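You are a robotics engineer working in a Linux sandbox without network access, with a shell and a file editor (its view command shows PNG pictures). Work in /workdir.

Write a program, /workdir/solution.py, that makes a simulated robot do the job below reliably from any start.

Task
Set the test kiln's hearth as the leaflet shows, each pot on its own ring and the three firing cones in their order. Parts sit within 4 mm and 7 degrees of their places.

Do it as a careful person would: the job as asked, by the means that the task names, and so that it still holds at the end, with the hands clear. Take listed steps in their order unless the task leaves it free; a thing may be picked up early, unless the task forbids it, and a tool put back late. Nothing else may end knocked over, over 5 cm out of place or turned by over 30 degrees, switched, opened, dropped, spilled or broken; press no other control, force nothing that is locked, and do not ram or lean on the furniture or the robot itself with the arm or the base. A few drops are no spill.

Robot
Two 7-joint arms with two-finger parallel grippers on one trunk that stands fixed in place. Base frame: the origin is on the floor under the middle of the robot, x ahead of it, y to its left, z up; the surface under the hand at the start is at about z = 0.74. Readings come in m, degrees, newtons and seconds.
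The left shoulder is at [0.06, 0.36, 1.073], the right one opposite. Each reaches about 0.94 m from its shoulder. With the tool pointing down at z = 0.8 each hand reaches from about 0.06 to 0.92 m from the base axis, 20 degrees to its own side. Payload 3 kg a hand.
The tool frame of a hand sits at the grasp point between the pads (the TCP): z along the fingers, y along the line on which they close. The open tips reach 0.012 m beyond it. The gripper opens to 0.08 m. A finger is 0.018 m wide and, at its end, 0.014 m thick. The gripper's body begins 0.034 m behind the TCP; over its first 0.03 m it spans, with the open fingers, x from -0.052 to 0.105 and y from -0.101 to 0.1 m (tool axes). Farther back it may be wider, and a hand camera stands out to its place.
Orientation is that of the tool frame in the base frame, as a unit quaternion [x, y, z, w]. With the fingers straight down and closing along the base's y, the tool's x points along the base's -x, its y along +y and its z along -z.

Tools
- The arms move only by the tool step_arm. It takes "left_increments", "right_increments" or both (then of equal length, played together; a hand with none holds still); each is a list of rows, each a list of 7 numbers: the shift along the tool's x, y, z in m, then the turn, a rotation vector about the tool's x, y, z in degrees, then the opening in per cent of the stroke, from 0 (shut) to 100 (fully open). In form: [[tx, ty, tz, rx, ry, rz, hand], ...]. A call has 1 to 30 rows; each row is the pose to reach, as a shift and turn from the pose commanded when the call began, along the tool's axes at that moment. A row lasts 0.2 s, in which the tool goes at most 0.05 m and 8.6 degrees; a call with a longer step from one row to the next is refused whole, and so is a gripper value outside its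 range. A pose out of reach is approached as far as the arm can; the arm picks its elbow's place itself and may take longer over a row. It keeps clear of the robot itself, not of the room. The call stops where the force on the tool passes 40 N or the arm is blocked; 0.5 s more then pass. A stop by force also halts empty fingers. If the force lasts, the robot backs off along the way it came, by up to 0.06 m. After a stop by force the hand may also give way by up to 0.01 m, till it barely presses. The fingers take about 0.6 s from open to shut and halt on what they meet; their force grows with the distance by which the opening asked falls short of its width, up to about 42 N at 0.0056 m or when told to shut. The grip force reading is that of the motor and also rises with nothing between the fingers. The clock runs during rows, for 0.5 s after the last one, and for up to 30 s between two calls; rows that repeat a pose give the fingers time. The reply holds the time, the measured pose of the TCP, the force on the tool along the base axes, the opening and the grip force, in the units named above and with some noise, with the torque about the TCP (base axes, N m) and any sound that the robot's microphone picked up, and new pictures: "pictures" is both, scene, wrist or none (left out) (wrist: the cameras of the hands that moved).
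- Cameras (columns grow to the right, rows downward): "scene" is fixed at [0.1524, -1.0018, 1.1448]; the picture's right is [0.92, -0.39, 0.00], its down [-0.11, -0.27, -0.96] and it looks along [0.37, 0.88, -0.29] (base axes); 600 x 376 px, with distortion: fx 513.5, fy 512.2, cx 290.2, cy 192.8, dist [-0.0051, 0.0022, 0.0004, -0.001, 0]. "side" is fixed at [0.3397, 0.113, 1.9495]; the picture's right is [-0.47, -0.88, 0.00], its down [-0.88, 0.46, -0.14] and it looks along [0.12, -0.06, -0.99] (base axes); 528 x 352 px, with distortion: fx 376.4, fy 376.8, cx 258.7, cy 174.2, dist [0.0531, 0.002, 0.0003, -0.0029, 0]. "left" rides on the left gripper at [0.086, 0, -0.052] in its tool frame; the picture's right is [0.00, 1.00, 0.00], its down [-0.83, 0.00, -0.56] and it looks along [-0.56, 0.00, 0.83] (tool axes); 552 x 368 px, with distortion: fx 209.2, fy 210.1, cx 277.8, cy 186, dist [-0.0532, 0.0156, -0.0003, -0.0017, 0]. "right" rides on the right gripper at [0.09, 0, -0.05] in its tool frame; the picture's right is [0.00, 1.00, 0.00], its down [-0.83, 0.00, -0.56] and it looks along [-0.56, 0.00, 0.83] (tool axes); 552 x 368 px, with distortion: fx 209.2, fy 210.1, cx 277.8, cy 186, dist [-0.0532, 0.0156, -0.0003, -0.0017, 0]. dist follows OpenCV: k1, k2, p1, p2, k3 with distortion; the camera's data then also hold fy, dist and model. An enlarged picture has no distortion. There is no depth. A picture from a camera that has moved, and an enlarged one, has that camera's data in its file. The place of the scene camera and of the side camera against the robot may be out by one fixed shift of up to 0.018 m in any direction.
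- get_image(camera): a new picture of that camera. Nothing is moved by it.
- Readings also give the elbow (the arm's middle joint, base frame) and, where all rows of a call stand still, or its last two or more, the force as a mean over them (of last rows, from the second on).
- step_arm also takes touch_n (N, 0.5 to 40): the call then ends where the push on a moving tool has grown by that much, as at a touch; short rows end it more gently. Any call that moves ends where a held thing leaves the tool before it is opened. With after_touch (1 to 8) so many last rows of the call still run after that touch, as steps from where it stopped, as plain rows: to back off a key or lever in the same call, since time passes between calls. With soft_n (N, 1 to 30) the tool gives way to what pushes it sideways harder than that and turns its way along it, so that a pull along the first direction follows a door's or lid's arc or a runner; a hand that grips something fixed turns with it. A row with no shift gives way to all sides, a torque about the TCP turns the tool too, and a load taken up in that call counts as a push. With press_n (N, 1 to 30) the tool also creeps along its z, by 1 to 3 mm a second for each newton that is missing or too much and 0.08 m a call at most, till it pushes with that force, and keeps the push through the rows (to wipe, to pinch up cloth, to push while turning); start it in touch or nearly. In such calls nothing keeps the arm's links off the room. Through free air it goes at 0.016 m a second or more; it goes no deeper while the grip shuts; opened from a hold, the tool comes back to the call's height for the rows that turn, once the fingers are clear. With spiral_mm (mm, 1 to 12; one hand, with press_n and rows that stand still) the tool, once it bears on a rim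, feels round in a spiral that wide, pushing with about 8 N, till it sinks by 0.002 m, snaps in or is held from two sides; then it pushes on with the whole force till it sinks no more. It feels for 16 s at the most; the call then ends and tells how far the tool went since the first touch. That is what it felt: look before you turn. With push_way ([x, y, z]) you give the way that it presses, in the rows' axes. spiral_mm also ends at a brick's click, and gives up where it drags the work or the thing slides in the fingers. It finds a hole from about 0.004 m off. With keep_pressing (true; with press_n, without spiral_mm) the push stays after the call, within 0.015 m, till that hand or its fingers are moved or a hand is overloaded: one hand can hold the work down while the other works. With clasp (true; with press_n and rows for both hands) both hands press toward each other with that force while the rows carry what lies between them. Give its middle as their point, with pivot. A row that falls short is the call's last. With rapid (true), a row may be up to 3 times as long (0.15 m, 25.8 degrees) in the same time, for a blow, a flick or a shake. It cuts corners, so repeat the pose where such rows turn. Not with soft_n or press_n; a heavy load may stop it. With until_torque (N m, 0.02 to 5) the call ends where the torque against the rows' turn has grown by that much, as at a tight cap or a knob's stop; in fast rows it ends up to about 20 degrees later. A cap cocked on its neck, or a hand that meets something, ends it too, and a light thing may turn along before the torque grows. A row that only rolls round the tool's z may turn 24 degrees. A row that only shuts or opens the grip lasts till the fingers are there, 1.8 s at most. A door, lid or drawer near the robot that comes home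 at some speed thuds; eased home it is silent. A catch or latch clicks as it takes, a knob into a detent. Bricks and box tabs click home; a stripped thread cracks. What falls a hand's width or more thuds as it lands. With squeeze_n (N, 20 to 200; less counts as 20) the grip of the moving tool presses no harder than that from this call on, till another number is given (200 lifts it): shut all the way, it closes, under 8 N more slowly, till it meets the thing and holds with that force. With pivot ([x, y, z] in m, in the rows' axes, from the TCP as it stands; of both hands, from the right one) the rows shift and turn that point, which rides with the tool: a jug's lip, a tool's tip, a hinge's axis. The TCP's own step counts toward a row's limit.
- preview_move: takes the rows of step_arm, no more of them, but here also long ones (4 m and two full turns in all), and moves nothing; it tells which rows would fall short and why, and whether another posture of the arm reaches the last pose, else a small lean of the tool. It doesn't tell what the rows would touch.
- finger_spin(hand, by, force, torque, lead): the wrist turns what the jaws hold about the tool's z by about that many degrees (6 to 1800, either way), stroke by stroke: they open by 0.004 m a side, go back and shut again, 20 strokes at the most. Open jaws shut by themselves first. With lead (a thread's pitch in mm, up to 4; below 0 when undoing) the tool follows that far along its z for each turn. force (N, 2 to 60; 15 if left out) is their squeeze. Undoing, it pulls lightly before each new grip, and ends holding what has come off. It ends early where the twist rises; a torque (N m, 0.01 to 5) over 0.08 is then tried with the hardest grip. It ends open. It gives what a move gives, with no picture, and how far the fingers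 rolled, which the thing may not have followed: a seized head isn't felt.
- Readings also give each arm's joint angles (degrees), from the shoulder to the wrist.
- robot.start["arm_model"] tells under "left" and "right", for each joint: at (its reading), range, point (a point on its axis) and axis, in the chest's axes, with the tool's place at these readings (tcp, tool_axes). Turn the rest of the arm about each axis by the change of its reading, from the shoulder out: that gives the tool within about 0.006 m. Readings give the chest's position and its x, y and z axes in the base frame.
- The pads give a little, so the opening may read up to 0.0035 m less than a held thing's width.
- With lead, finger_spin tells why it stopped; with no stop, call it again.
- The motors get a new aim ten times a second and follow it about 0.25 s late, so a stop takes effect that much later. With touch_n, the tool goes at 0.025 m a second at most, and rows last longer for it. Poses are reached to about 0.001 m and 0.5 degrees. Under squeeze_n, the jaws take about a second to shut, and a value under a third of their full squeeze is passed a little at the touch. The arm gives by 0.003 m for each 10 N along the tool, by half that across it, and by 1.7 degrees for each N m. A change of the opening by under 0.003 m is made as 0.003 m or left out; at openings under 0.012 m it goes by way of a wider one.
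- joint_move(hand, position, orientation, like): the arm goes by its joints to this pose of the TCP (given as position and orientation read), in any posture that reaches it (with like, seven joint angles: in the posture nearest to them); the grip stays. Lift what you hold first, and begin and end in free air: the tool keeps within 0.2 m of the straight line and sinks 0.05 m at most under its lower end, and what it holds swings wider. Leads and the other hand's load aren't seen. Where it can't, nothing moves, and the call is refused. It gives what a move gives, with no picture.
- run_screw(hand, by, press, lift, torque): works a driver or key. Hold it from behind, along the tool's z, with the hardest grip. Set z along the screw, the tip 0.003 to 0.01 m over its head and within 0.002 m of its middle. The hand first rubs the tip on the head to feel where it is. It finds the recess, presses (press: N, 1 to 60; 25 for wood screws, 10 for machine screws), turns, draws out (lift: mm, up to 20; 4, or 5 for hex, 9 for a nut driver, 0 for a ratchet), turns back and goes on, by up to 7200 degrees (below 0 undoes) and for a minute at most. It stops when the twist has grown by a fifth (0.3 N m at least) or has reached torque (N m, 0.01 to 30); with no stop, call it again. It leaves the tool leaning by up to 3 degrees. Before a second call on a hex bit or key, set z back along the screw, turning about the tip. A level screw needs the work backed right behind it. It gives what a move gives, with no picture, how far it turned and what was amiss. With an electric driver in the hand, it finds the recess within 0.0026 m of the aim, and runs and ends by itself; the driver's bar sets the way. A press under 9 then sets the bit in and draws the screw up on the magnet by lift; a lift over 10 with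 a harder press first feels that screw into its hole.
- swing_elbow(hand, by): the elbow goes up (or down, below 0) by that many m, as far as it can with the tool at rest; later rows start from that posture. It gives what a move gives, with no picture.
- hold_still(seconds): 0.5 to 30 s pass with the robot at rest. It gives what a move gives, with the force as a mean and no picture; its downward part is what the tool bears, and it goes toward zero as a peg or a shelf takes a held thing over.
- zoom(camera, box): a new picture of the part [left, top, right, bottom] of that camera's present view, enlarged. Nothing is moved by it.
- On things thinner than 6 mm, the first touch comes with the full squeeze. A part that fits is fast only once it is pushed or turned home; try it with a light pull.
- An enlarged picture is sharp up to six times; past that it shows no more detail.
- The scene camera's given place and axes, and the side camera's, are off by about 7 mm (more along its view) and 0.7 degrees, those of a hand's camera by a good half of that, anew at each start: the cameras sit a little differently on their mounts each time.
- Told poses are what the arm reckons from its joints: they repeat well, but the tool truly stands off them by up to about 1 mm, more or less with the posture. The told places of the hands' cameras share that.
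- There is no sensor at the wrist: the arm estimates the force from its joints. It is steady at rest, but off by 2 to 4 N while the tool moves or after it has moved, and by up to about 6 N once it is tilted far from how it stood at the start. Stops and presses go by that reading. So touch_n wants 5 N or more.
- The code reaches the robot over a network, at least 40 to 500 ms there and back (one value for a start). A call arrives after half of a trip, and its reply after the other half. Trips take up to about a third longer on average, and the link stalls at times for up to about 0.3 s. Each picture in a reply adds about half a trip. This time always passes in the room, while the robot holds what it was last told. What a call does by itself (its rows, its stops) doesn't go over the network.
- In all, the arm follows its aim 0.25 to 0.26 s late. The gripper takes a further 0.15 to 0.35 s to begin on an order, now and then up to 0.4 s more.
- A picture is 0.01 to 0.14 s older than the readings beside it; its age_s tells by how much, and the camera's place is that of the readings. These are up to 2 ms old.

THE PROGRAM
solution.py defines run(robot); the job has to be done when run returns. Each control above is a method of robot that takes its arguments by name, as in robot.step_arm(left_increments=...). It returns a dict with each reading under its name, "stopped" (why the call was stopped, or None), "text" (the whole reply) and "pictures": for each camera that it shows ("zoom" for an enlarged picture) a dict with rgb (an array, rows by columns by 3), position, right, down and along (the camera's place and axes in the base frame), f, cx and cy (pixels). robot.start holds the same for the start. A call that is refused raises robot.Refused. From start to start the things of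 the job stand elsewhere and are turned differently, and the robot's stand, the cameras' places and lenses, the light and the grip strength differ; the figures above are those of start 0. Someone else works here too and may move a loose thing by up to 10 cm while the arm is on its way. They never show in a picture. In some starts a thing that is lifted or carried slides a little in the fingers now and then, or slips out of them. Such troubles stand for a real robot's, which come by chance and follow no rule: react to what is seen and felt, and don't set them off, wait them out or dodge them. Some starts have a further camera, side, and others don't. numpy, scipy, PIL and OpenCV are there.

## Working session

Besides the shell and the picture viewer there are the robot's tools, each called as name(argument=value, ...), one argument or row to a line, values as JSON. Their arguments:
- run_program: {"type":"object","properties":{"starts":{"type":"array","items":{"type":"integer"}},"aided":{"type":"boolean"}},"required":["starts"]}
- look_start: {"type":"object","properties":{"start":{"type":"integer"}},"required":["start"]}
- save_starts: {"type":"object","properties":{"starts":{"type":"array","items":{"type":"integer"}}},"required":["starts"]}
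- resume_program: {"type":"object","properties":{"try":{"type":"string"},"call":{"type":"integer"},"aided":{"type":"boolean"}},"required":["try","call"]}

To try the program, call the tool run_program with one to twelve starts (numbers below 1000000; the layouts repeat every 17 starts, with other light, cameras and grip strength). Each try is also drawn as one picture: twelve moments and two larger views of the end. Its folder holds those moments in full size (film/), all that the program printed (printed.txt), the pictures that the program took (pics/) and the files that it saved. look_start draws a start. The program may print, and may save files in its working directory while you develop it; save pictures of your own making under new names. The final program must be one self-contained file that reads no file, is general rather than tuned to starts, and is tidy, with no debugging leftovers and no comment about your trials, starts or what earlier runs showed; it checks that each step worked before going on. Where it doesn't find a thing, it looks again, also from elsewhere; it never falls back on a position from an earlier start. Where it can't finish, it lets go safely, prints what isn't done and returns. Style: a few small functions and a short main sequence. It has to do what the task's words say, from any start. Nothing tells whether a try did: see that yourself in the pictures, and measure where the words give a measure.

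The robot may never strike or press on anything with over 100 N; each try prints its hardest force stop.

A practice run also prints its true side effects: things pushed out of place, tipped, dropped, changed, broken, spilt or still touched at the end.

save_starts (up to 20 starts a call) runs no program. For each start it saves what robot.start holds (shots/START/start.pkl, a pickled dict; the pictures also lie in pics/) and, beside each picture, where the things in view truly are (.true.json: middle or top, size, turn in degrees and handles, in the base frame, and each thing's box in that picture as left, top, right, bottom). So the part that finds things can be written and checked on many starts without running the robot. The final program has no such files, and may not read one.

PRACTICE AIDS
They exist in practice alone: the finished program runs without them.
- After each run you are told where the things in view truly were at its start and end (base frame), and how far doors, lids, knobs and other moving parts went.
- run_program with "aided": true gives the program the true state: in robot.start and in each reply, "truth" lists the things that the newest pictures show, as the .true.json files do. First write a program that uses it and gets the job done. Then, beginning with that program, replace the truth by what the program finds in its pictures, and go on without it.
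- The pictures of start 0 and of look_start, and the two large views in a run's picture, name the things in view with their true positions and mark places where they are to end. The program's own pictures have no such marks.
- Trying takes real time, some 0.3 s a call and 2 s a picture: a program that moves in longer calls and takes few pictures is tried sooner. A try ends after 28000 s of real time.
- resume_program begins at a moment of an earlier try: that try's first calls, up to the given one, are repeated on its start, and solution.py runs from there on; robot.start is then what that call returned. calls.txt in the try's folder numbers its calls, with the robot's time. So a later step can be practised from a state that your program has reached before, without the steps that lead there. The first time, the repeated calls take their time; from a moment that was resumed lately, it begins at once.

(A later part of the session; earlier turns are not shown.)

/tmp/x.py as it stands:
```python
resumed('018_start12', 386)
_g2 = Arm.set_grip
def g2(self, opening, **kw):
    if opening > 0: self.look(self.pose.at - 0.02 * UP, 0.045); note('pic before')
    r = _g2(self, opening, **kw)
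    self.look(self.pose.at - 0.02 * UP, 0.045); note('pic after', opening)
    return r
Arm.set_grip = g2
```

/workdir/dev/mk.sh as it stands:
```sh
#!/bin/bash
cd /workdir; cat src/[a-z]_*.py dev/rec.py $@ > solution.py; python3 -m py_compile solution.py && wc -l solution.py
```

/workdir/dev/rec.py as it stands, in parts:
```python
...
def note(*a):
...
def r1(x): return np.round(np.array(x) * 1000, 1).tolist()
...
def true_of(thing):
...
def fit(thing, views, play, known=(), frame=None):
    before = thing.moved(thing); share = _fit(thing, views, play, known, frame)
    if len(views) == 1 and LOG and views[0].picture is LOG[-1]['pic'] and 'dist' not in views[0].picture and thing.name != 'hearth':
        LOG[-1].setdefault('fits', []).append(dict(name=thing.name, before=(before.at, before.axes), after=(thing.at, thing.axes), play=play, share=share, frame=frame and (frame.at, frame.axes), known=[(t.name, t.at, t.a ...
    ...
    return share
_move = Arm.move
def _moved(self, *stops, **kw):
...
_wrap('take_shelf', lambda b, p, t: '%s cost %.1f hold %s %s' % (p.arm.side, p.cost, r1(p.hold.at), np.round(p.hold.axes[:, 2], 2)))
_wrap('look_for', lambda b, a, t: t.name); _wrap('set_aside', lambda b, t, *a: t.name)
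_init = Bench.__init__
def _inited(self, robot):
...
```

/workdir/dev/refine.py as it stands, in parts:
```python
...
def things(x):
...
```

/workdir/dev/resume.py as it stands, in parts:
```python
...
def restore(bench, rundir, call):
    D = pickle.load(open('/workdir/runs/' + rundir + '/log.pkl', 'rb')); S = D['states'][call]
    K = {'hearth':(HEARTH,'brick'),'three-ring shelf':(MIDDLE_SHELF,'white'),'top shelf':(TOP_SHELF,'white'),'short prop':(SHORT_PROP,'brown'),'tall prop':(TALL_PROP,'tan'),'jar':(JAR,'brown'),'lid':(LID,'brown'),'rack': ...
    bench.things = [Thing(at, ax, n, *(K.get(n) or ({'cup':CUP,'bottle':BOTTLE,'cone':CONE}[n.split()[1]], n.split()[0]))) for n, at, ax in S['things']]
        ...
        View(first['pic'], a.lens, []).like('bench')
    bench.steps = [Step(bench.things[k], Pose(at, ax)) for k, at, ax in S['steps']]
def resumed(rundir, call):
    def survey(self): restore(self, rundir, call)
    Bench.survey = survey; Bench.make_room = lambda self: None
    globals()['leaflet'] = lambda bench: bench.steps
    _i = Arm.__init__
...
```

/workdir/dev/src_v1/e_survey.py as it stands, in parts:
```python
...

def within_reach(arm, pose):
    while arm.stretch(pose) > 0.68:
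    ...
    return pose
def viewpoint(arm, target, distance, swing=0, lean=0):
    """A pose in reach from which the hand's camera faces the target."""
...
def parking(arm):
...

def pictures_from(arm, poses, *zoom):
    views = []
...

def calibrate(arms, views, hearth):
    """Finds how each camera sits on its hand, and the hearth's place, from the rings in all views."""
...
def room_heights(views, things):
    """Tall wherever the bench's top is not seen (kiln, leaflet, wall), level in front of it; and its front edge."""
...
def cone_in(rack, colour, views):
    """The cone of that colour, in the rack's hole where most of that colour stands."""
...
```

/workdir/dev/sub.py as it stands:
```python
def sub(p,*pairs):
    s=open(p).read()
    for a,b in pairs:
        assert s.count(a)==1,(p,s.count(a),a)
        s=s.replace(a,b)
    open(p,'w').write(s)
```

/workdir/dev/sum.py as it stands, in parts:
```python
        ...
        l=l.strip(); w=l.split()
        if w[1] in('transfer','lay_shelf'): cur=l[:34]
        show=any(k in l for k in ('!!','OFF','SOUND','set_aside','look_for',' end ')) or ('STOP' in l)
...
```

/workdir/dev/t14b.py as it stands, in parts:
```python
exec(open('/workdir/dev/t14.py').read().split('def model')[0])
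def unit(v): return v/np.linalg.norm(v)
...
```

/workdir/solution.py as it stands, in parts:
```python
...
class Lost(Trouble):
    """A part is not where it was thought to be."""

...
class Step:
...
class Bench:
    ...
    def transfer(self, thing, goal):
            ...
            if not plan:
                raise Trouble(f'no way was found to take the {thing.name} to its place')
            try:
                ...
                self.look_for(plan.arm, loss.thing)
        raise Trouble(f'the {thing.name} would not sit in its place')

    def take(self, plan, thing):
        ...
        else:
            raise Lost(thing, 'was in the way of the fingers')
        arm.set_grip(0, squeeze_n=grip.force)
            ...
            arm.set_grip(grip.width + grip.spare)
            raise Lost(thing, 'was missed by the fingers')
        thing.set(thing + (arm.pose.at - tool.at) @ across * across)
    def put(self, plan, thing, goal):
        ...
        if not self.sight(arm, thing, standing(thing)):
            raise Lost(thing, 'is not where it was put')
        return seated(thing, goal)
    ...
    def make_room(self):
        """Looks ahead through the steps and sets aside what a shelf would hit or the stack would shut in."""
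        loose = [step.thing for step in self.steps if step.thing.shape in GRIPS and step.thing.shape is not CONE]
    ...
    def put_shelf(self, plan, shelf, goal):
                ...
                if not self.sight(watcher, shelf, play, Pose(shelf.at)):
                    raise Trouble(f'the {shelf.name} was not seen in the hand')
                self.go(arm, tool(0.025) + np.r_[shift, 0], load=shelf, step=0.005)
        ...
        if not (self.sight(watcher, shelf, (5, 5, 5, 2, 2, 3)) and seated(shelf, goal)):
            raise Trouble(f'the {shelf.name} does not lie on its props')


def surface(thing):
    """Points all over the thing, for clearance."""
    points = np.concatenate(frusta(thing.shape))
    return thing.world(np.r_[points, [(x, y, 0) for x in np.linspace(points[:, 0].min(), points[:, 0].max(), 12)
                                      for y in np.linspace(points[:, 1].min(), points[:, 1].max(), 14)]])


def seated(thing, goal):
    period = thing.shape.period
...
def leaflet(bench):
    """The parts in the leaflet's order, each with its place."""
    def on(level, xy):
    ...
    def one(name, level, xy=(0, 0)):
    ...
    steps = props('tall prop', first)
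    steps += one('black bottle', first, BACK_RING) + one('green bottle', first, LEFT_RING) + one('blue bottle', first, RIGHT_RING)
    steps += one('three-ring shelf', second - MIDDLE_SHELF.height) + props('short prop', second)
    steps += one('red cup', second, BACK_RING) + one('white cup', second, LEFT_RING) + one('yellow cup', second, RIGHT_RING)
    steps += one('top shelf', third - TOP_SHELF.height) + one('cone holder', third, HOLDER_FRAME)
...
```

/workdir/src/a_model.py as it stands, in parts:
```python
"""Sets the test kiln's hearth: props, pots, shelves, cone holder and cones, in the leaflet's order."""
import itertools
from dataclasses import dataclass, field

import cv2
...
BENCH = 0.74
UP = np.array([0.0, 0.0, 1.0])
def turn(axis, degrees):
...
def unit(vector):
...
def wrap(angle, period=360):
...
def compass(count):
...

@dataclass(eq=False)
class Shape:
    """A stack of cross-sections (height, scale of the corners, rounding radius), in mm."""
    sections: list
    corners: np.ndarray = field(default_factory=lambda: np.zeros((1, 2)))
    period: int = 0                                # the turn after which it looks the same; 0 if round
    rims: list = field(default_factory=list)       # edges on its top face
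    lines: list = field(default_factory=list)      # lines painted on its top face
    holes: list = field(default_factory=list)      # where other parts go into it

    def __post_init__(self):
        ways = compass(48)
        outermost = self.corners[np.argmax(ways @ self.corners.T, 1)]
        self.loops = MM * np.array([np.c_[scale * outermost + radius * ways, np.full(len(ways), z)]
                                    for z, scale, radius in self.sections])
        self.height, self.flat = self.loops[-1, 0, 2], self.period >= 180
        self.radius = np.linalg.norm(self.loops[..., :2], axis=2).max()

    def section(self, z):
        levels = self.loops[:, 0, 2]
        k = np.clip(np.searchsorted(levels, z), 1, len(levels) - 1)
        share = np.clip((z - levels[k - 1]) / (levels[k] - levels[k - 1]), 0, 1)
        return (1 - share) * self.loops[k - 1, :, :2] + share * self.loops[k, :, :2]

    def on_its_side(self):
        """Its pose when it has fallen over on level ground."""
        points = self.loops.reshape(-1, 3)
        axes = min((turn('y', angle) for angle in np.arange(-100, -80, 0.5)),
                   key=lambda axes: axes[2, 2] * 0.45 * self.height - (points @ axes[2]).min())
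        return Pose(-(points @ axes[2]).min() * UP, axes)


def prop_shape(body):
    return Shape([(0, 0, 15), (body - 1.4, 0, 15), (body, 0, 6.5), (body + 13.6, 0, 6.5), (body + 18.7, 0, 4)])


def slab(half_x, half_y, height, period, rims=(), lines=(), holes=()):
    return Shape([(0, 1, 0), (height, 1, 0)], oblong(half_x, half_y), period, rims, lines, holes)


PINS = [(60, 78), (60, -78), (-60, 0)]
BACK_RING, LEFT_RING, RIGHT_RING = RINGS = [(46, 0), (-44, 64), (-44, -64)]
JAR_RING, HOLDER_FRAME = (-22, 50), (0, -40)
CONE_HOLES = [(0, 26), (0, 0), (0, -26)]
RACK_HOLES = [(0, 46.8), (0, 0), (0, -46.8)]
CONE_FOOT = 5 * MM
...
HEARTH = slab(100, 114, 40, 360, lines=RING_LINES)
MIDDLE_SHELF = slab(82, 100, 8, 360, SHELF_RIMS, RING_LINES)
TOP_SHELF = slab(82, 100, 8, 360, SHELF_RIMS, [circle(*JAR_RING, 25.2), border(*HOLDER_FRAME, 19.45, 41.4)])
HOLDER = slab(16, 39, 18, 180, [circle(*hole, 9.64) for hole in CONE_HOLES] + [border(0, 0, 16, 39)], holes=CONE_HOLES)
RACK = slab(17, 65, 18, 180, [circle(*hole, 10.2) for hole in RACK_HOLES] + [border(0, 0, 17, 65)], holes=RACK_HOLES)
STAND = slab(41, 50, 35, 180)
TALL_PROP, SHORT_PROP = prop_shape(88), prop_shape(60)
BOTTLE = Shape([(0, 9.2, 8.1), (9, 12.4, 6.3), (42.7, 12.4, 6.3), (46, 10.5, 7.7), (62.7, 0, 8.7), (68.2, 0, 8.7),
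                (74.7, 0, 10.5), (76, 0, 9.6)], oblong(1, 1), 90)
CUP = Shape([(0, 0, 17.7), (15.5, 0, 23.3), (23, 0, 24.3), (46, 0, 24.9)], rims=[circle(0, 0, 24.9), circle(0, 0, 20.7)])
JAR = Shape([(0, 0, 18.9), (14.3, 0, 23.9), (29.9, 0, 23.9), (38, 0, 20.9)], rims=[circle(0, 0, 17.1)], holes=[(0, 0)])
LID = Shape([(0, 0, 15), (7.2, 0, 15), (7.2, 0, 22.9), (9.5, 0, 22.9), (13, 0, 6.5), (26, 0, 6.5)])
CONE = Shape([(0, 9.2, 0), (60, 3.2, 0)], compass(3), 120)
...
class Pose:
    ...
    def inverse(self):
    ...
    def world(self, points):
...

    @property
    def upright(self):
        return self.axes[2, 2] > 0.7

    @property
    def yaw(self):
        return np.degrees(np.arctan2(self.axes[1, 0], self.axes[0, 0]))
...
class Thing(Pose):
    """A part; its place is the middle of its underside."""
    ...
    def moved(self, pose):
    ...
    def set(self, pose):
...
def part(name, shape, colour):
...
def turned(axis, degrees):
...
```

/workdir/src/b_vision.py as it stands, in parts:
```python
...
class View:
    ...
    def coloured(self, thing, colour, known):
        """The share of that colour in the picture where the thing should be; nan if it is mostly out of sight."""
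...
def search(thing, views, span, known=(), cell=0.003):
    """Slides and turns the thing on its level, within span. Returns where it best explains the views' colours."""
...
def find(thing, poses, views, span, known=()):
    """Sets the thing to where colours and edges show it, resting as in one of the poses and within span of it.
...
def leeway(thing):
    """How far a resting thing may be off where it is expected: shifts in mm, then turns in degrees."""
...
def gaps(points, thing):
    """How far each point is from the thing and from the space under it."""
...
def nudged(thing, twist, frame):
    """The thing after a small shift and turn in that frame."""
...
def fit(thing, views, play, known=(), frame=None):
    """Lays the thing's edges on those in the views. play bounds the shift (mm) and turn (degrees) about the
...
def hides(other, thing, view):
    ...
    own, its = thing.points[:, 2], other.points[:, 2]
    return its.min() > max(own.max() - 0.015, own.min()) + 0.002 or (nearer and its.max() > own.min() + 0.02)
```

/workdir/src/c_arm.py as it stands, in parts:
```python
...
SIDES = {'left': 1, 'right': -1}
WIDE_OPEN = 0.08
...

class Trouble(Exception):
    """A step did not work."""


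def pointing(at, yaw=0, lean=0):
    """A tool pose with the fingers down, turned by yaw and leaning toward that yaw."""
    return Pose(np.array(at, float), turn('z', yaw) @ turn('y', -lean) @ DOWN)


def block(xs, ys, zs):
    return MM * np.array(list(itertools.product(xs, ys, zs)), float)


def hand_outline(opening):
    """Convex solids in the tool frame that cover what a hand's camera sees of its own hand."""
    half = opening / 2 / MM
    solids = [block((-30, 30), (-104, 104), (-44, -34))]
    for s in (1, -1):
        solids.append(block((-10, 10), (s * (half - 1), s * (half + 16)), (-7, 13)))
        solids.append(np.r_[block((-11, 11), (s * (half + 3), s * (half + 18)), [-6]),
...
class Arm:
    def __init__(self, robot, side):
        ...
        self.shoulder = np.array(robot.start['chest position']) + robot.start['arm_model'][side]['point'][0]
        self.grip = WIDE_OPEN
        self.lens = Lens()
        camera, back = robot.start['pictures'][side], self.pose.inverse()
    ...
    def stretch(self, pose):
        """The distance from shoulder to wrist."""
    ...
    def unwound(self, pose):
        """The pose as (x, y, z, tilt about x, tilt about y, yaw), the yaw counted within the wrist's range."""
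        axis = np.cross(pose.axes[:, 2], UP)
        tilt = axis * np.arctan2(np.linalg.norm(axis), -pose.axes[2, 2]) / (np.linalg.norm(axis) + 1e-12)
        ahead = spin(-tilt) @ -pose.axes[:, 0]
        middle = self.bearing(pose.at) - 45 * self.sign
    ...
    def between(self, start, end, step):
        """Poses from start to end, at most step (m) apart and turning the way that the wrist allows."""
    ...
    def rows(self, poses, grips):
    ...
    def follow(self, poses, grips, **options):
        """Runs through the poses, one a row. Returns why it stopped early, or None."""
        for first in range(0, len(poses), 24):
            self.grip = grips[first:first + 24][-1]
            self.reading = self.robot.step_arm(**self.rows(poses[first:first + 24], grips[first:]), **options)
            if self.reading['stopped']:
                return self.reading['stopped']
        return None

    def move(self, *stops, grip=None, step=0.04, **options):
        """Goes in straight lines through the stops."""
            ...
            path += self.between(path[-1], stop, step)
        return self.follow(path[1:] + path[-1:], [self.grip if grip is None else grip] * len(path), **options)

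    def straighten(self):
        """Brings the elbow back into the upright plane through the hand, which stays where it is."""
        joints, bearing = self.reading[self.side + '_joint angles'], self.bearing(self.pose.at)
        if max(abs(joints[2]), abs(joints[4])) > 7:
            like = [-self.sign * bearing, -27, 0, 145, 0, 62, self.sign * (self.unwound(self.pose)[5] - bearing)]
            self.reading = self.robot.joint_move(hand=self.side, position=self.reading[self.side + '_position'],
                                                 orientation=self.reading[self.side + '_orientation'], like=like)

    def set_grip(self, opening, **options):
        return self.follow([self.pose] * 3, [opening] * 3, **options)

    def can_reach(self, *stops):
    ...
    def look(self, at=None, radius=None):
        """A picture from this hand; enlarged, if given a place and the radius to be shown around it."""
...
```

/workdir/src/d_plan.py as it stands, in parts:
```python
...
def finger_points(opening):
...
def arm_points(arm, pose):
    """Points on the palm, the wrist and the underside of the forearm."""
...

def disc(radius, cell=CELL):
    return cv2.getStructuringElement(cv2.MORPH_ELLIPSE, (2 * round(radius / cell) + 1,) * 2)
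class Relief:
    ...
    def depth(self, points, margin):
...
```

```bash
cd /workdir; cat > /tmp/e.py <<'EOF'
import sys; sys.path.insert(0,'/workdir/dev')
from sub import sub
sub('src/b_vision.py',('its.min() > max(own.max() - 0.015, own.min()) + 0.002 or','its.min() > max(own.max() - 0.015, own.min() + 0.002) or'))
sub('src/c_arm.py',
('''        self.grip = WIDE_OPEN
''','''        self.grip, self.load = WIDE_OPEN, None
'''))
s=open('src/d_plan.py').read()
a=s.index('@dataclass\nclass Grip'); b=s.index('@dataclass\nclass ShelfPlan')
s=s[:a]+'''@dataclass
class Grip:
    tips: float                    # height of the finger tips on the part
    width: float                   # of the part there
    spare: float                   # how much wider the fingers open to take it
    yaws: tuple = (0,)             # of the hand against the part
    centre: tuple = (0, 0)         # between the fingers
    cost: float = 0


ANY_SIDE = tuple(range(0, 90, 15))
GRIPS = {
    TALL_PROP: [Grip(0.066, 0.030, 0.022)],
    SHORT_PROP: [Grip(0.038, 0.030, 0.022), Grip(0.046, 0.030, 0.012, cost=3)],
    BOTTLE: [Grip(0.062, 0.018, 0.022, ANY_SIDE), Grip(0.066, 0.018, 0.014, ANY_SIDE, cost=3)],
    CUP: [Grip(0.028, 0.048, 0.018), Grip(0.034, 0.048, 0.010, cost=3)],
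    JAR: [Grip(0.012, 0.047, 0.018), Grip(0.019, 0.047, 0.010, cost=3)],
    LID: [Grip(0.0145, 0.013, 0.022)],
    HOLDER: [Grip(0.005, 0.0315, 0.018, (90,)), Grip(0.009, 0.078, 0.002, cost=9),
             *(Grip(0.009, 0.0315, 0.010, (90,), (0, y), 2 + 100 * abs(y)) for y in (0, 0.022, -0.022))],
    CONE: [Grip(0.027, 0.0084, 0.012, (90, 270), (0.0014, 0)), Grip(0.039, 0.0072, 0.012, (90, 270), (0.0012, 0), 3)],
}
FALLEN_GRIPS = {
    TALL_PROP: [Grip(0.056, 0.030, 0.016)],
    SHORT_PROP: [Grip(0.037, 0.030, 0.016)],
    BOTTLE: [Grip(0.031, 0.037, 0.016)],
    CUP: [Grip(0.027, 0.048, 0.016)],
    CONE: [Grip(0.032, 0.007, 0.016, centre=(0.0095, 0))],
}
ENGAGES = {TALL_PROP: 0.012, SHORT_PROP: 0.011, LID: 0.007, CONE: 0.013}        # how far it slides onto a pin or into a hole


@dataclass
class Plan:
    cost: float
    arm: Arm
    grip: Grip
    pick: Pose             # the tool in the part's frame when it is taken
    place: Pose            # the tool in the goal's frame when it is let go


def holding(grip, yaw, lean):
    """The tool in the part's frame, with the middle of the pads on the part's axis."""
    tool = pointing((*grip.centre, grip.tips + 0.0085 * (np.cos(np.radians(lean)) + abs(np.sin(np.radians(lean))))), yaw, lean)
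    return tool + -0.0035 * tool.axes[:, 2]


def plans(arms, relief, thing, goal):
    """The ways to take the thing and set it on the goal, best first. A fallen thing is taken from the side."""
    found = []
    alike = [turned('z', angle) for angle in range(0, 360, thing.shape.period or 15)]
    grips, leans = (GRIPS[thing.shape], (0, 8, -12, 16, 24, -24, 32, -36, 40)) if thing.upright else (
        FALLEN_GRIPS[thing.shape], (-64, -68, -72, -76))
    for grip, lean, arm in itertools.product(grips, leans, arms):
        awkward = grip.cost + 0.08 * abs(lean - leans[0]) + 0.5 * (lean < 0)
        if sum(plan.cost < awkward for plan in found) > 3:
            continue
        for yaw in grip.yaws:
            holds = [same @ holding(grip, yaw, lean) for same in alike]
            picks = [relief.cost(arm, thing @ hold, grip.width + grip.spare) for hold in (holds if thing.upright else holds[:1])]
            if min(picks) < np.inf:
                places = [relief.cost(arm, goal @ hold, grip.width + min(grip.spare, 0.012)) for hold in holds]
                if min(places) < np.inf:
                    found.append(Plan(awkward + min(picks) + min(places), arm, grip, holds[np.argmin(picks)], holds[np.argmin(places)]))
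    return sorted(found, key=lambda plan: plan.cost)


'''+s[b:]
open('src/d_plan.py','w').write(s)
s=open('src/e_survey.py').read()
a=s.index('def pictures_from'); b=s.index('def calibrate')
s=s[:a]+'''def overview(arm, yaw=0):
    """Poses from which a hand's camera takes in its side of the bench."""
    return [within_reach(arm, pointing((x, y * arm.sign, 1.08), yaw * arm.sign, lean)) for x, y, lean in (
        (0.50, 0.42, -10), (0.68, 0.40, -15), (0.52, 0.10, -10), (0.66, 0.10, -15))]


def pictures_from(arm, poses, *zoom):
    """Pictures from the poses, after which the hand is parked."""
    views = []
    for pose in poses:
        arm.go(pose)
        views.append(arm.look(*zoom))
    arm.go(arm.pose + max(1.08 - arm.pose.at[2], 0) * UP, parking(arm))
    arm.straighten()
    return views


def first_look(arms, hearth):
    """Each hand in turn pictures its side of the bench and then the hearth from all round."""
    wide, close = [], []
    for arm in arms:
        pictures_from(arm, [])
    for arm in arms:
        wide += pictures_from(arm, overview(arm))
        guesses = search(hearth.moved(Pose(np.array([0.68, 0, BENCH]))), wide[-4:], (0.25, 0.25), cell=0.004)
        if not guesses:
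            raise Trouble('the hearth was not found')
        hearth.set(guesses[0][1])
        middle = hearth.spot((0, 0))
        close += pictures_from(arm, [viewpoint(arm, middle, *how) for how in (
            (0.28, 90, 0), (0.26, 40, -20), (0.33, 0, 15), (0.26, -60, -10), (0.28, -130, 0))], middle, 0.11)
    calibrate(arms, wide + close, hearth)
    return wide


'''+s[b:]
open('src/e_survey.py','w').write(s)
sub('src/c_arm.py',
('''class Trouble(Exception):
    """A step did not work."""
''','''class Trouble(Exception):
    """A step did not work."""


class Blocked(Trouble):
    """An arm met something on its way."""

    def __init__(self, arm, why):
        super().__init__(f'the {arm.side} arm was stopped: {why}')
        self.arm, self.pose = arm, arm.pose


class Lost(Trouble):
    """A part is not where it was thought to be."""

    def __init__(self, thing, how):
        super().__init__(f'the {thing.name} {how}')
        self.thing = thing
'''),
('''        """Runs through the poses, one a row. Returns why it stopped early, or None."""
        for first in range(0, len(poses), 24):
            self.grip = grips[first:first + 24][-1]
            self.reading = self.robot.step_arm(**self.rows(poses[first:first + 24], grips[first:]), **options)
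            if self.reading['stopped']:
                return self.reading['stopped']
        return None

    def move(self, *stops, grip=None, step=0.04, **options):''',
'''        """Runs through the poses, one a row, with the load following. Only a touch that is felt for may end it early."""
        for first in range(0, len(poses), 24):
            start, self.grip = self.pose, grips[first:first + 24][-1]
            self.reading = self.robot.step_arm(**self.rows(poses[first:first + 24], grips[first:]), **options)
            stopped, load = self.reading['stopped'] or '', self.load
            if load:
                load.set(self.pose @ start.inverse() @ load)
                if self.opening < 0.002 or 'left the tool' in stopped:
                    self.load = None
                    raise Lost(load, 'slipped from the fingers')
            if stopped and 'touch_n' not in options:
                raise Blocked(self, stopped)
            if stopped:
                return

    def go(self, *stops, grip=None, step=0.04, **options):'''),
('''        return self.follow(path[1:] + path[-1:], [self.grip if grip is None else grip] * len(path), **options)
''','''        self.follow(path[1:] + path[-1:], [self.grip if grip is None else grip] * len(path), **options)

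    def settle(self, pose, within):
        """Comes down to the pose, again from a little higher while the hand ends up beside it."""
        for _ in range(4):
            self.go(pose + 0.005 * UP, pose, step=0.004)
            if np.linalg.norm((self.pose.at - pose.at)[:2]) < within:
                return
'''),
('''        return self.follow([self.pose] * 3, [opening] * 3, **options)
''','''        self.load = None
        self.follow([self.pose] * 3, [opening] * 3, **options)
'''),
('''        axis = np.cross(pose.axes[:, 2], UP)
        tilt = axis * np.arctan2(np.linalg.norm(axis), -pose.axes[2, 2]) / (np.linalg.norm(axis) + 1e-12)
''','''        axis = np.cross(pose.axes[:, 2], UP)
        tilt = unit(axis) * np.arctan2(np.linalg.norm(axis), -pose.axes[2, 2])
'''))
EOF
python3 /tmp/e.py
cat > src/f_work.py <<'EOF'
# ---------------------------------------------------------------- the bench and what is known of it

class Bench:
    """The two arms, the things as they were last seen, and the goal of each part in the leaflet's order."""

    def __init__(self, robot):
        self.arms = [Arm(robot, side) for side in SIDES]
        self.hearth = part('hearth', HEARTH, 'brick')
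        self.things, self.goals = [self.hearth], {}
        self.room, self.front = BENCH, 0
        self.stops = []            # where an arm has met something

    def others(self, *left_out):
        return [thing for thing in self.things if thing not in left_out]

    def relief(self, *left_out):
        return Relief(self.room, self.others(*left_out))

    def named(self, name):
        return [thing for thing in self.things if thing.name == name]

    def to_do(self):
        return [thing for thing, goal in self.goals.items() if not seated(thing, goal, 1.25)]

    def arm_for(self, thing):
        return self.arms[int(thing.at[1] < self.hearth.at[1])]

    def socket(self, pose):
        """The thing into whose hole this pose goes and that hole, or None."""
        return next(((thing, hole) for thing in self.things for hole in thing.shape.holes
                     if np.linalg.norm((thing.spot(hole) - pose.at)[:2]) < 0.007
                     and 0.002 < pose.at[2] - thing.at[2] < thing.shape.height), None)

    def park(self):
        for arm in sorted(self.arms, key=lambda arm: -arm.pose.axes[2, 2]):
            if np.linalg.norm(arm.pose.at - parking(arm).at) > 0.01:
                self.travel(arm, parking(arm))
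                arm.straighten()

    def travel(self, arm, end, grip=None):
        """Up, across and down, no higher than hand and load need to clear everything."""
        relief, start = self.relief(arm.load), arm.pose
        carried = finger_points(max(arm.opening, grip or 0))
        if arm.load:
            carried = np.r_[carried, start.inverse().world(surface(arm.load))]
        level = max(pose.at[2] + relief.depth(np.r_[arm_points(arm, pose), pose.world(carried)], 0.010) + 0.015
                    for pose in [start] + arm.between(start, end, 0.012))
        above = [pose + max(min(level, 1.12) - pose.at[2], 0) * UP for pose in (start, end)]
        if above[0].at[2] > start.at[2] + 0.002:
            arm.go(above[0], step=0.02)
        arm.go(above[1], end, grip=grip, step=0.03 if arm.load else 0.045)

    def survey(self):
        views = first_look(self.arms, self.hearth)
        wanted = [part('three-ring shelf', MIDDLE_SHELF, 'white'), part('top shelf', TOP_SHELF, 'white')]
        wanted += [part(colour + ' cup', CUP, colour) for colour in ('yellow', 'red', 'white')]
        wanted += [part(colour + ' bottle', BOTTLE, colour) for colour in ('green', 'blue', 'black')]
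        wanted += [part('short prop', SHORT_PROP, 'brown') for _ in PINS] + [part('jar', JAR, 'brown')]
        wanted += [part('tall prop', TALL_PROP, 'tan') for _ in PINS] + [part('lid', LID, 'brown')]
        wanted += [part('rack', RACK, 'tan'), part('cone holder', HOLDER, 'brick')]
        yaws = [-50, 50]
        for thing in wanted:
            while not find(thing, [Pose(self.hearth.at + STAND.height * thing.shelf * UP)], views, WHOLE_BENCH, self.things):
                if not yaws:
                    raise Trouble(f'the {thing.name} was not found')
                yaw = yaws.pop()
                views += [view for arm in self.arms for view in pictures_from(arm, overview(arm, yaw))]
            self.things.append(thing)
        self.things += [Thing(shelf.at - STAND.height * UP, shelf.axes, 'stand', STAND) for shelf in wanted[:2]]
        self.things += [cone_in(*self.named('rack'), colour, views) for colour in CONE_COLOURS]
        self.room, self.front = room_heights(views, self.things)

    def sight(self, arm, thing, play=None, frame=None, swings=(0,)):
        """Measures the thing in an enlarged picture, also trying it swung about the frame's y. Returns whether it was there."""
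        view = arm.look(thing.middle, 0.6 * max(thing.shape.height, 2 * thing.shape.radius) + 0.012)
        known, frame = self.others(thing), frame or Pose(thing.middle)
        guesses = [nudged(thing, np.radians([0, 0, 0, 0, swing, 0]), frame) for swing in swings]
        shares = [fit(guess, [view], play or leeway(thing), known, frame) - 0.002 * abs(swing) for guess, swing in zip(guesses, swings)]
        seen = guesses[np.argmax(shares)]
        if max(shares) < 0.62 or view.coloured(seen, 'bench', known) > 0.3:
            return False
        thing.set(seen)
        return True

    def centred(self, arm, pose):
        """The pose itself or, if it goes into a hole, the pose in that hole as it is seen now."""
        if not self.socket(pose):
            return pose
        thing, hole = self.socket(pose)
        if not self.sight(arm, thing):
            raise Lost(thing, 'is not where it was')
        return Pose(np.r_[thing.spot(hole)[:2], pose.at[2]], pose.axes)

    def review(self, arm):
        """Sees that the loose things in view still stand where they stood."""
        view = arm.look()
        for thing in self.others(self.hearth):
            if thing.at[2] < BENCH + 0.002 and thing.colour and view.coloured(thing, 'bench', self.others(thing)) > 0.5:
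                raise Lost(thing, 'has been moved')

    def resting(self, thing):
        """The poses in which a thing may have come to rest about its last place: on any top, standing or fallen."""
        tops = [other.spot((0, 0))[2] for other in self.others(thing)
                if other.shape in (HEARTH, MIDDLE_SHELF, TOP_SHELF, STAND) and gaps(thing.at * (1, 1, 0), other) < 0.08]
        if thing.shelf:
            return [Pose(np.r_[thing.at[:2], BENCH + STAND.height])]
        ways = [Pose()] + [thing.shape.on_its_side()] * (thing.shape in FALLEN_GRIPS)
        return [way + np.r_[thing.at[:2], top] for top in {BENCH, *np.round(tops, 3)} for way in ways]

    def look_for(self, thing):
        """Finds a thing anew: from several sides of where it was last, then all over the bench."""
        self.park()
        arm, poses, views = self.arm_for(thing), self.resting(thing), []
        riders = {rider: thing.inverse() @ rider for rider in self.things if thing in (self.socket(rider) or ())}
        target = np.r_[thing.at[:2], max(pose.at[2] for pose in poses)]
        rounds = [([(arm, viewpoint(arm, target, 0.3, swing, -10)) for swing in (0, -75, 60)], (0.16, 0.16)),
                  ([(arm, pose) for arm in self.arms for pose in overview(arm) + [parking(arm)]], (0.4, 0.9))]
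        for stations, span in rounds:
            for arm, pose in stations:
                self.travel(arm, pose + max(1.06 - pose.at[2], 0) * UP, grip=WIDE_OPEN)
                views.append(arm.look())
            if find(thing, poses, views, span, self.others(thing, *riders)):
                for rider, seat in riders.items():
                    rider.set(thing @ seat)
                return
        raise Trouble(f'the {thing.name} was not found again')

    def inspect(self, parts):
        """Measures the parts of one level once more, from a second side where one is hidden."""
        target = self.hearth.spot((0, 0), min(thing.middle[2] for thing in parts) - BENCH)
        for arm in self.arms[::-1]:
            if parts:
                self.park()
                self.travel(arm, viewpoint(arm, target, 0.24, 0, -10), grip=WIDE_OPEN)
                parts = [thing for thing in parts if not self.sight(arm, thing)]
        for thing in parts:
            self.look_for(thing)


EOF
cat > src/g_parts.py <<'EOF'
# ---------------------------------------------------------------- handling the small parts

class NoWay(Trouble):
    """No grasp has room."""

    def __init__(self, thing):
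        super().__init__(f'no way was found to take the {thing.name} to its place')


def seated(thing, goal, slack=1.0):
    twist = wrap(thing.yaw - goal.yaw, thing.shape.period) if thing.shape.period else 0
    return thing.upright and np.linalg.norm(thing.at - goal.at) < 0.0028 * slack and abs(twist) < 4.5 * slack


def headway(thing, tool):
    """How far the tool has to rise for the finger tips to clear the thing."""
    return thing.points[:, 2].max() - tool.world(finger_points(0.02))[:, 2].min()


def choose(bench, thing, goal):
    """The best plan that the arm can carry out and that keeps away from where it has met something."""
    for plan in plans(bench.arms, bench.relief(thing), thing, goal)[:8]:
        ends = thing @ plan.pick, goal @ plan.place
        met = any(stop.arm is plan.arm and np.linalg.norm((stop.pose.at - end.at)[:2]) < 0.05
                  and np.trace(stop.pose.axes.T @ end.axes) > 2.9 for stop in bench.stops for end in ends)
        if not met and plan.arm.can_reach(ends[0] + 0.1 * UP, ends[0], ends[1] + 0.04 * UP, ends[1]):
            return plan
    raise NoWay(thing)


def take(bench, plan, thing):
    arm, grip = plan.arm, plan.grip
    above = thing @ plan.pick + (headway(thing, thing @ plan.pick) + 0.02) * UP
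    bench.travel(arm, above + max(BENCH + 0.16 - above.at[2], 0) * UP, grip=grip.width + grip.spare)
    bench.review(arm)
    arm.go(above, step=0.025)
    thing.set(bench.centred(arm, thing))
    if not bench.sight(arm, thing, (1.5, 1.5, 0, 0, 0, 3) if bench.socket(thing) else None):
        raise Lost(thing, 'is not where it was')
    tool = thing @ plan.pick
    across, clear = tool.axes[:, 1], tool + (headway(thing, tool) + 0.004) * UP
    for shift in (0, 0.0015, -0.0015):
        arm.go(clear + shift * across, step=0.008)
        arm.go(tool + shift * across, step=0.005, touch_n=7)
        if arm.pose.at[2] < tool.at[2] + 0.003:
            break
    else:
        raise Lost(thing, 'was in the way of the fingers')
    arm.set_grip(0, squeeze_n=20 if thing.shape is CONE else 200)
    if abs(arm.opening - grip.width) > 0.004:
        arm.set_grip(grip.width + grip.spare)
        raise Lost(thing, 'was missed by the fingers')
    thing.set(thing + (arm.pose.at - tool.at) @ across * across)
    arm.load = thing


def feel_held(bench, plan, swings=(0,)):
    """Measures how the load sits in the fingers; from the side the camera can't tell."""
    thing = plan.arm.load
    if plan.pick.axes[2, 2] < -0.6:
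        bench.sight(plan.arm, thing, (6, 2, 8, 2, 8, 5 * bool(thing.shape.period)), plan.arm.pose, swings)


def put(bench, plan, goal):
    """Sets the load down on the goal and lets go. Returns whether it sits there."""
    arm, grip, thing = plan.arm, plan.grip, plan.arm.load
    turning, engages = plan.place @ plan.pick.inverse(), ENGAGES.get(thing.shape, 0) * (goal.at[2] > BENCH + 0.002)

    def tool(height):
        return goal @ turning @ thing.inverse() @ arm.pose + height * UP

    def sink(height):
        arm.go(arm.pose + (goal.at[2] + height - thing.at[2]) * UP, step=0.0012, touch_n=6)
        return thing.at[2] < goal.at[2] + height + 0.003
    bench.travel(arm, tool(engages + 0.014))
    goal = bench.centred(arm, goal)
    feel_held(bench, plan)
    for shift in [(0, 0), (0, 0), *0.0012 * compass(4), *0.0024 * compass(6)]:
        arm.settle(tool(engages + 0.003) + np.r_[shift, 0], 0.0003 if thing.shape is CONE else 0.001)
        if sink(0.0005) or not engages:
            break
        arm.go(arm.pose + 0.012 * UP, step=0.005)
        feel_held(bench, plan, (0, 12, -12))
    else:
        raise Trouble(f'the {thing.name} would not go into its place')
    arm.set_grip(grip.width + min(grip.spare, 0.012))
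    thing.set(goal @ turning)
    arm.go(arm.pose + (headway(thing, arm.pose) + 0.02) * UP, step=0.008)
    if not bench.sight(arm, thing):
        raise Lost(thing, 'is not where it was put')
    return seated(thing, goal)


def transfer(bench, thing, goal):
    """Takes the thing to the goal, or back to where it stood if that fails. Returns whether it sits on the goal."""
    plan = choose(bench, thing, goal)
    take(bench, plan, thing)
    origin = Pose(thing.at, thing.axes)
    try:
        return put(bench, plan, goal)
    finally:
        if plan.arm.load:
            put(bench, replace(plan, place=plan.pick), origin)


# ---------------------------------------------------------------- handling the shelves

def lay_shelf(bench, shelf, goal):
    """Levers the shelf off its stand and lays it on the props, or back on its stand if that fails."""
    arm = bench.arm_for(shelf)
    bench.travel(arm, viewpoint(arm, shelf.middle, 0.27, 0, -10), grip=WIDE_OPEN)
    bench.review(arm)
    if not bench.sight(arm, shelf, (6, 6, 0, 0, 0, 4)):
        raise Lost(shelf, 'is not where it was')
    ways = shelf_plans(arm, bench.room, bench.others(shelf), shelf, goal)
    if not ways:
        raise NoWay(shelf)
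    plan = ways[min(sum(stop.arm is arm for stop in bench.stops), len(ways) - 1)]
    path, origin = levering(shelf, plan), Pose(shelf.at, shelf.axes)
    take_shelf(bench, plan, shelf, path)
    try:
        return put_shelf(bench, plan, goal)
    finally:
        if arm.load:
            bench.travel(arm, path[-1][0])
            ease_off(arm, path[::-1])
            shelf.set(origin)


def take_shelf(bench, plan, shelf, path):
    arm = plan.arm
    bench.travel(arm, path[0][0] + 0.06 * UP, grip=path[0][1])
    arm.go(path[0][0], step=0.02)
    for pose, opening in path[1:]:
        arm.go(pose, grip=opening, step=0.005)
    arm.go(arm.pose + -0.004 * UP, grip=0, squeeze_n=200)
    arm.set_grip(0)
    if abs(arm.opening - shelf.shape.height) > 0.003:
        ease_off(arm, path[::-1])
        raise Lost(shelf, 'was missed by the fingers')
    outward = arm.sign * shelf.axes[:, 1]
    shelf.set(arm.pose @ plan.hold.inverse())
    arm.load = shelf
    arm.go(arm.pose + (0.035 * UP + 0.012 * outward), step=0.008)


def ease_off(arm, path):
    """Opens the fingers little by little and draws them off a shelf."""
    for opening in np.arange(0.013, path[0][1], 0.006):
        arm.set_grip(opening)
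    for pose, opening in path:
        arm.go(pose, grip=opening, step=0.008)


def put_shelf(bench, plan, goal):
    """Lowers the held shelf over the pins while the other hand's camera watches it."""
    arm, shelf = plan.arm, plan.arm.load
    watcher = next(other for other in bench.arms if other is not arm)

    def tool(height):
        return landing(goal, arm.sign) @ shelf.inverse() @ arm.pose + height * UP
    bench.travel(arm, tool(0.04))
    bench.travel(watcher, viewpoint(watcher, shelf.middle, 0.27, 0, -10), grip=WIDE_OPEN)
    for shift in [(0, 0), (0, 0), *0.002 * compass(4)]:
        for play in ((12, 12, 8, 3, 3, 6), (4, 4, 3, 1, 1, 2)):
            if not bench.sight(watcher, shelf, play):
                raise Trouble(f'the {shelf.name} was not seen in the hand')
            arm.go(tool(0.025) + np.r_[shift, 0], step=0.005)
        arm.go(tool(0.001) + np.r_[shift, 0], step=0.0015, touch_n=7)
        if shelf.at[2] < goal.at[2] + 0.01:
            break
        arm.go(tool(0.028), step=0.005)
    else:
        raise Trouble(f'the {shelf.name} would not go over the pins')
    ease_off(arm, leaving(goal, replace(plan, hold=shelf.inverse() @ arm.pose)))
    shelf.set(goal)
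    if not (bench.sight(watcher, shelf, (5, 5, 5, 2, 2, 3)) and seated(shelf, goal)):
        raise Trouble(f'the {shelf.name} does not lie on its props')
    return True


# ---------------------------------------------------------------- the job

def bring(bench, thing, goal):
    """Brings the thing to the goal, seeing to whatever is moved, dropped or in the way meanwhile."""
    for _ in range(8):
        try:
            bench.park()
            if not thing.upright:
                transfer(bench, thing, free_spot(bench, thing, bench.others(thing)))
            elif (lay_shelf if thing.shelf else transfer)(bench, thing, goal):
                return
        except Lost as loss:
            print(loss)
            bench.look_for(loss.thing)
        except Blocked as stop:
            print(stop)
            bench.stops.append(stop)
        except NoWay:
            if not clear_around(bench, thing):
                raise
    raise Trouble(f'the {thing.name} would not sit in its place')


def free_spot(bench, thing, later, lanes=np.zeros((1, 3)), worst=np.inf):
    """A spot on the bench, out of the lanes, from which the thing can go to its goal when the bench is as in later."""
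    now, then = bench.relief(thing), Relief(bench.room, later)
    places = itertools.product(np.arange(bench.front + thing.shape.radius + 0.02, 1, 0.02), np.arange(-0.6, 0.61, 0.02))
    spots = [Pose(np.array([x, bench.hearth.at[1] + y, BENCH]), turn('z', 37 * k)) for k, (x, y) in enumerate(places)]
    spots.sort(key=lambda spot: np.linalg.norm(spot.at - thing.at))
    around = np.c_[np.r_[compass(8) / 2, compass(24)] * (thing.shape.radius + 0.012), np.full(32, 0.001)]
    free = (spot for spot in spots if max(now.depth(spot.world(around), 0.016), then.depth(spot.world(around), 0.016)) < 0
            and gaps(lanes, thing.moved(spot)).min() > 0.025)
    found = []
    for k, spot in enumerate(itertools.islice(free, 0, 600, 5)):
        there = plans(bench.arms, now, thing, spot)
        onward = there and plans(bench.arms, then, thing.moved(spot), bench.goals[thing])
        if onward and onward[0].cost < worst:
            found.append((there[0].cost + onward[0].cost + 10 * np.linalg.norm(spot.at - thing.at), spot))
        if found and k >= 30:
            break
    if not found:
        raise NoWay(thing)
    return min(found, key=lambda way: way[0])[1]


def clear_around(bench, thing):
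    """Moves the nearest loose part away from the thing. Returns whether there was one."""
    reach = thing.shape.radius + 0.09
    near = [other for other in bench.to_do() if other is not thing and not other.shelf and not bench.socket(other)
            and np.linalg.norm((other.middle - thing.middle)[:2]) < reach + 0.02]
    for other in sorted(near, key=lambda other: np.linalg.norm(other.middle - thing.middle)):
        zone = np.c_[thing.middle[:2] + np.concatenate([share * reach * compass(24) for share in (0.3, 0.65, 1)]), np.zeros(72)]
        with suppress(NoWay):
            bring(bench, other, free_spot(bench, other, bench.others(other), zone))
            return True
    return False


def make_room(bench):
    """Looks ahead through the steps and sets aside what a shelf would hit or the stack would shut in."""
    parts, futures, lanes = bench.to_do(), [], []
    loose = [thing for thing in parts if thing.upright and not thing.shelf and not bench.socket(thing)]
    for k, thing in enumerate(parts):
        futures.append(bench.others(*parts[:k + 1]) + [earlier.moved(bench.goals[earlier]) for earlier in parts[:k]])
        if thing.shelf:
            fixed = [other for other in futures[k] if other not in loose]
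            lanes += [(k, plan.lane) for plan in shelf_plans(bench.arm_for(thing), bench.room, fixed, thing, bench.goals[thing])[:1]]
    for k, thing in enumerate(parts):
        if thing in loose:
            ahead = np.concatenate([lane for when, lane in lanes if when < k] + [np.zeros((1, 3))])
            ways = plans(bench.arms, Relief(bench.room, futures[k]), thing, bench.goals[thing])
            cost = ways[0].cost if ways and gaps(ahead, thing).min() > 0.012 else np.inf
            if cost > 9:
                with suppress(NoWay):
                    bring(bench, thing, free_spot(bench, thing, futures[k], ahead, cost - 2))


def leaflet(bench):
    """The parts in the leaflet's order, each with its place."""
    first = HEARTH.height
    second = first + 0.088 + MIDDLE_SHELF.height
    third = second + 0.060 + TOP_SHELF.height
    steps = [('tall prop', first, PINS), ('black bottle', first, [BACK_RING]), ('green bottle', first, [LEFT_RING]),
             ('blue bottle', first, [RIGHT_RING]), ('three-ring shelf', second - MIDDLE_SHELF.height, [(0, 0)]),
             ('short prop', second, PINS), ('red cup', second, [BACK_RING]), ('white cup', second, [LEFT_RING]),
             ('yellow cup', second, [RIGHT_RING]), ('top shelf', third - TOP_SHELF.height, [(0, 0)]),
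             ('cone holder', third, [HOLDER_FRAME]), ('jar', third, [JAR_RING]), ('lid', third + JAR.height - ENGAGES[LID], [JAR_RING])]
    steps += [(colour + ' cone', third + CONE_FOOT, [np.add(HOLDER_FRAME, hole)]) for colour, hole in zip(CONE_COLOURS, CONE_HOLES)]
    return {thing: Pose(bench.hearth.spot(place, level), bench.hearth.axes) for name, level, places in steps
            for thing, place in zip(sorted(bench.named(name), key=lambda thing: thing.at[1]), places)}


def set_level(bench, parts):
    """Sets the parts that stand on one level, looks them over and sets again what is off."""
    make_room(bench)
    for _ in range(3):
        for thing in parts:
            if thing in bench.to_do():
                bring(bench, thing, bench.goals[thing])
        bench.inspect([thing for thing in parts if not thing.shelf])
        if not set(parts) & set(bench.to_do()):
            return
    raise Trouble('a level would not stay as it was set')


EOF
cat > src/z_main.py <<'EOF'
def run(robot):
    bench = Bench(robot)
    try:
        bench.survey()
        bench.goals = leaflet(bench)
        parts = list(bench.goals)
        middle, top = (k for k, thing in enumerate(parts) if thing.shelf)
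        for level in (parts[:middle], parts[middle:top], parts[top:]):
            set_level(bench, level)
    except (Trouble, robot.Refused) as trouble:
        print(f'Stopped because {trouble}. Not set:', ', '.join(thing.name for thing in bench.to_do()) or 'all parts')
    with suppress(Trouble, robot.Refused):
        bench.park()
EOF
cat > /tmp/e.py <<'EOF'
import sys; sys.path.insert(0,'/workdir/dev')
from sub import sub
sub('src/a_model.py',
('from dataclasses import dataclass, field\n','from contextlib import suppress\nfrom dataclasses import dataclass, field, replace\n'),
('PINS = [(60, 78), (60, -78), (-60, 0)]','PINS = [(60, -78), (60, 78), (-60, 0)]'),
('CONE_HOLES = [(0, 26), (0, 0), (0, -26)]\n','CONE_HOLES, CONE_COLOURS = [(0, 26), (0, 0), (0, -26)], (\'pink\', \'yellow\', \'green\')\n'),
('''    @property
    def points(self):''','''    @property
    def shelf(self):
        return self.shape in (MIDDLE_SHELF, TOP_SHELF)

    @property
    def points(self):'''))
sub('src/e_survey.py',('''def within_reach(arm, pose):''','''WHOLE_BENCH = (0.27, 0.68)         # how far from the hearth things may stand


def within_reach(arm, pose):'''))
sub('src/d_plan.py',('''def disc(radius''','''def surface(thing):
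    """Points all over the thing, for clearance."""
    low, high = thing.shape.loops.min((0, 1)), thing.shape.loops.max((0, 1))
    underside = [(x, y, 0) for x in np.linspace(low[0], high[0], 12) for y in np.linspace(low[1], high[1], 14)]
    return np.r_[thing.points, thing.world(np.array(underside))]


def disc(radius'''))
s=open('dev/rec.py').read()
a=s.index('_move = Arm.move'); b=s.index('_init = Bench.__init__')
s=s[:a]+'''_move = Arm.go
def _moved(self, *stops, **kw):
    _move(self, *stops, **kw); st = self.reading['stopped']
    e = self.pose.at - stops[-1].at; a = np.degrees(Rotation.from_matrix(self.pose.axes.T @ stops[-1].axes).magnitude())
    if not st and (np.linalg.norm(e) > 0.0045 or a > 1.5): note('   OFF', self.side, r1(e), round(a, 1), 'at', np.round(stops[-1].at, 3), 'stretch %.3f' % self.stretch(stops[-1]), self.reading[self.side + '_joint angles'])
Arm.go = _moved
_grip = Arm.set_grip
def _gripped(self, opening, **kw):
    _grip(self, opening, **kw)
    if opening == 0: note('  shut', self.opening, self.reading[self.side + '_finger_force'], self.reading[self.side + '_force'])
Arm.set_grip = _gripped
_settle = Arm.settle
def _settled(self, pose, within):
    c = CALLS[0]; _settle(self, pose, within); note('  settle', CALLS[0] - c, r1(self.pose.at - pose.at))
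Arm.settle = _settled
def _wrap(name, text, after=None):
    f = getattr(Bench, name, None) or globals()[name]
    def g(self, *a, **k):
        note(name, text(self, *a))
        try: r = f(self, *a, **k)
        except Trouble as e:
            note('  !!', type(e).__name__, e); raise
        if after: note('  ->', name, after(self, r, *a))
        return r
    if hasattr(Bench, name): setattr(Bench, name, g)
    else: globals()[name] = g
def _state(b):
    return dict(things=[(t.name, t.at, t.axes) for t in b.things], mounts={a.side: a.lens.mount.copy() for a in b.arms}, steps=[(b.things.index(t), g.at, g.axes) for t, g in b.goals.items()], front=b.front)
STATES = {}
def _start(b, t, g, *a):
    STATES[CALLS[0]] = _state(b); return '%s %s -> %s' % (t.name, np.round(t.at, 3), r1(g.at - b.hearth.at))
def _found(b, r, t):
    tr = true_of(t); return '%s middle %s upright %s axis %s' % (t.name, np.round(t.middle, 3), t.upright, np.round(t.axes[:, 2], 2)) + (' err %s tilt %s' % (r1(t.middle - tr['centre']), tr['tilt']) if tr else '')
_wrap('bring', _start)
_wrap('take', lambda b, p, t: '%s cost %.1f tips %d pick %s place %s' % (p.arm.side, p.cost, 1000 * p.grip.tips, np.round(p.arm.unwound(t @ p.pick)[3:]), np.round(np.degrees(np.arctan2(-p.place.axes[1, 0], -p.place.axes[0, 0])))))
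_wrap('take_shelf', lambda b, p, t, *a: '%s cost %.1f hold %s %s' % (p.arm.side, p.cost, r1(p.hold.at), np.round(p.hold.axes[:, 2], 2)))
_wrap('look_for', lambda b, t: t.name, _found); _wrap('free_spot', lambda b, t, *a: t.name, lambda b, r, *a: np.round(r.at, 3)); _wrap('inspect', lambda b, p: ''); _wrap('clear_around', lambda b, t: t.name)
'''+s[b:]
s=s.replace("'dist' not in views[0].picture and thing.name != 'hearth'","'dist' not in views[0].picture and thing.name != 'hearth'")
open('dev/rec.py','w').write(s)
sub('dev/resume.py',("    bench.steps = [Step(bench.things[k], Pose(at, ax)) for k, at, ax in S['steps']]","    bench.goals = {bench.things[k]: Pose(at, ax) for k, at, ax in S['steps']}"),
("Bench.survey = survey; Bench.make_room = lambda self: None","Bench.survey = survey"),("lambda bench: bench.steps","lambda bench: bench.goals"))
sub('dev/sum.py',("w[1] in('transfer','lay_shelf')","w[1] in('bring',)"),("'set_aside'","'free_spot','clear_around'"))
EOF
python3 /tmp/e.py; sh dev/mk.sh
```

```text
1496 solution.py
```

```bash
cd /workdir; python3 - <<'EOF'
import sys; sys.path.insert(0,'/workdir/dev')
from sub import sub
sub('src/g_parts.py',
('''        arm.settle(tool(engages + 0.003) + np.r_[shift, 0], 0.0003 if thing.shape is CONE else 0.001)
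        if sink(0.0005) or not engages:
''','''        arm.settle(tool(engages + 0.003) + np.r_[shift, 0] * bool(engages), 0.0003 if thing.shape is CONE else 0.001)
        if sink(0.0005) or goal.at[2] < BENCH + 0.002:
'''))
EOF
cat > dev/rig1.py <<'EOF'
def _run(robot):
    b = Bench(robot); restore(b, RUN, CALL)
    thing = next(t for t in b.goals if t.shape is CONE); goal0 = b.goals[thing]
    b.park(); plan = choose(b, thing, goal0); take(b, plan, thing); arm = plan.arm
    turning = plan.place @ plan.pick.inverse(); goal = goal0
    def tool(h): return goal @ turning @ thing.inverse() @ arm.pose + h * UP
    b.travel(arm, tool(0.027))
    for r in (0, 0.001, 0.002):
        for way in compass(8 if r else 2):
            arm.go(tool(0.027), step=0.005)
            goal = b.centred(arm, goal0); feel_held(b, plan, (0, 12, -12))
            held = arm.pose.inverse() @ thing
            arm.settle(tool(0.016) + np.r_[r * way, 0], 0.0003)
            arm.go(arm.pose + (goal.at[2] + 0.008 - thing.at[2]) * UP, step=0.0012, touch_n=6)
            z = thing.at[2] - goal.at[2]; lat = (thing.at - goal.at)[:2]; st = bool(arm.reading['stopped'])
            feel_held(b, plan, (0, 12, -12, 24, -24))
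            now = arm.pose.inverse() @ thing
            note('RIG', r1(r * way), 'lat', r1(lat), 'z %.1f' % (z * 1000), 'stop' if st else '', 'seen z %.1f' % (1000 * (thing.at[2] - goal.at[2])), 'inhand', r1(now.at - held.at), np.round(Rotation.from_matrix(now.axes @ held.axes.T).as_rotvec(degrees=True), 1))
            arm.go(arm.pose + 0.016 * UP, step=0.004)
    put(b, plan, goal0)
EOF
echo "RUN, CALL = '018_start12', 386; resumed(RUN, CALL)" > /tmp/x.py; sh dev/mk.sh dev/resume.py dev/rig1.py /tmp/x.py
```

```text
1541 solution.py
```

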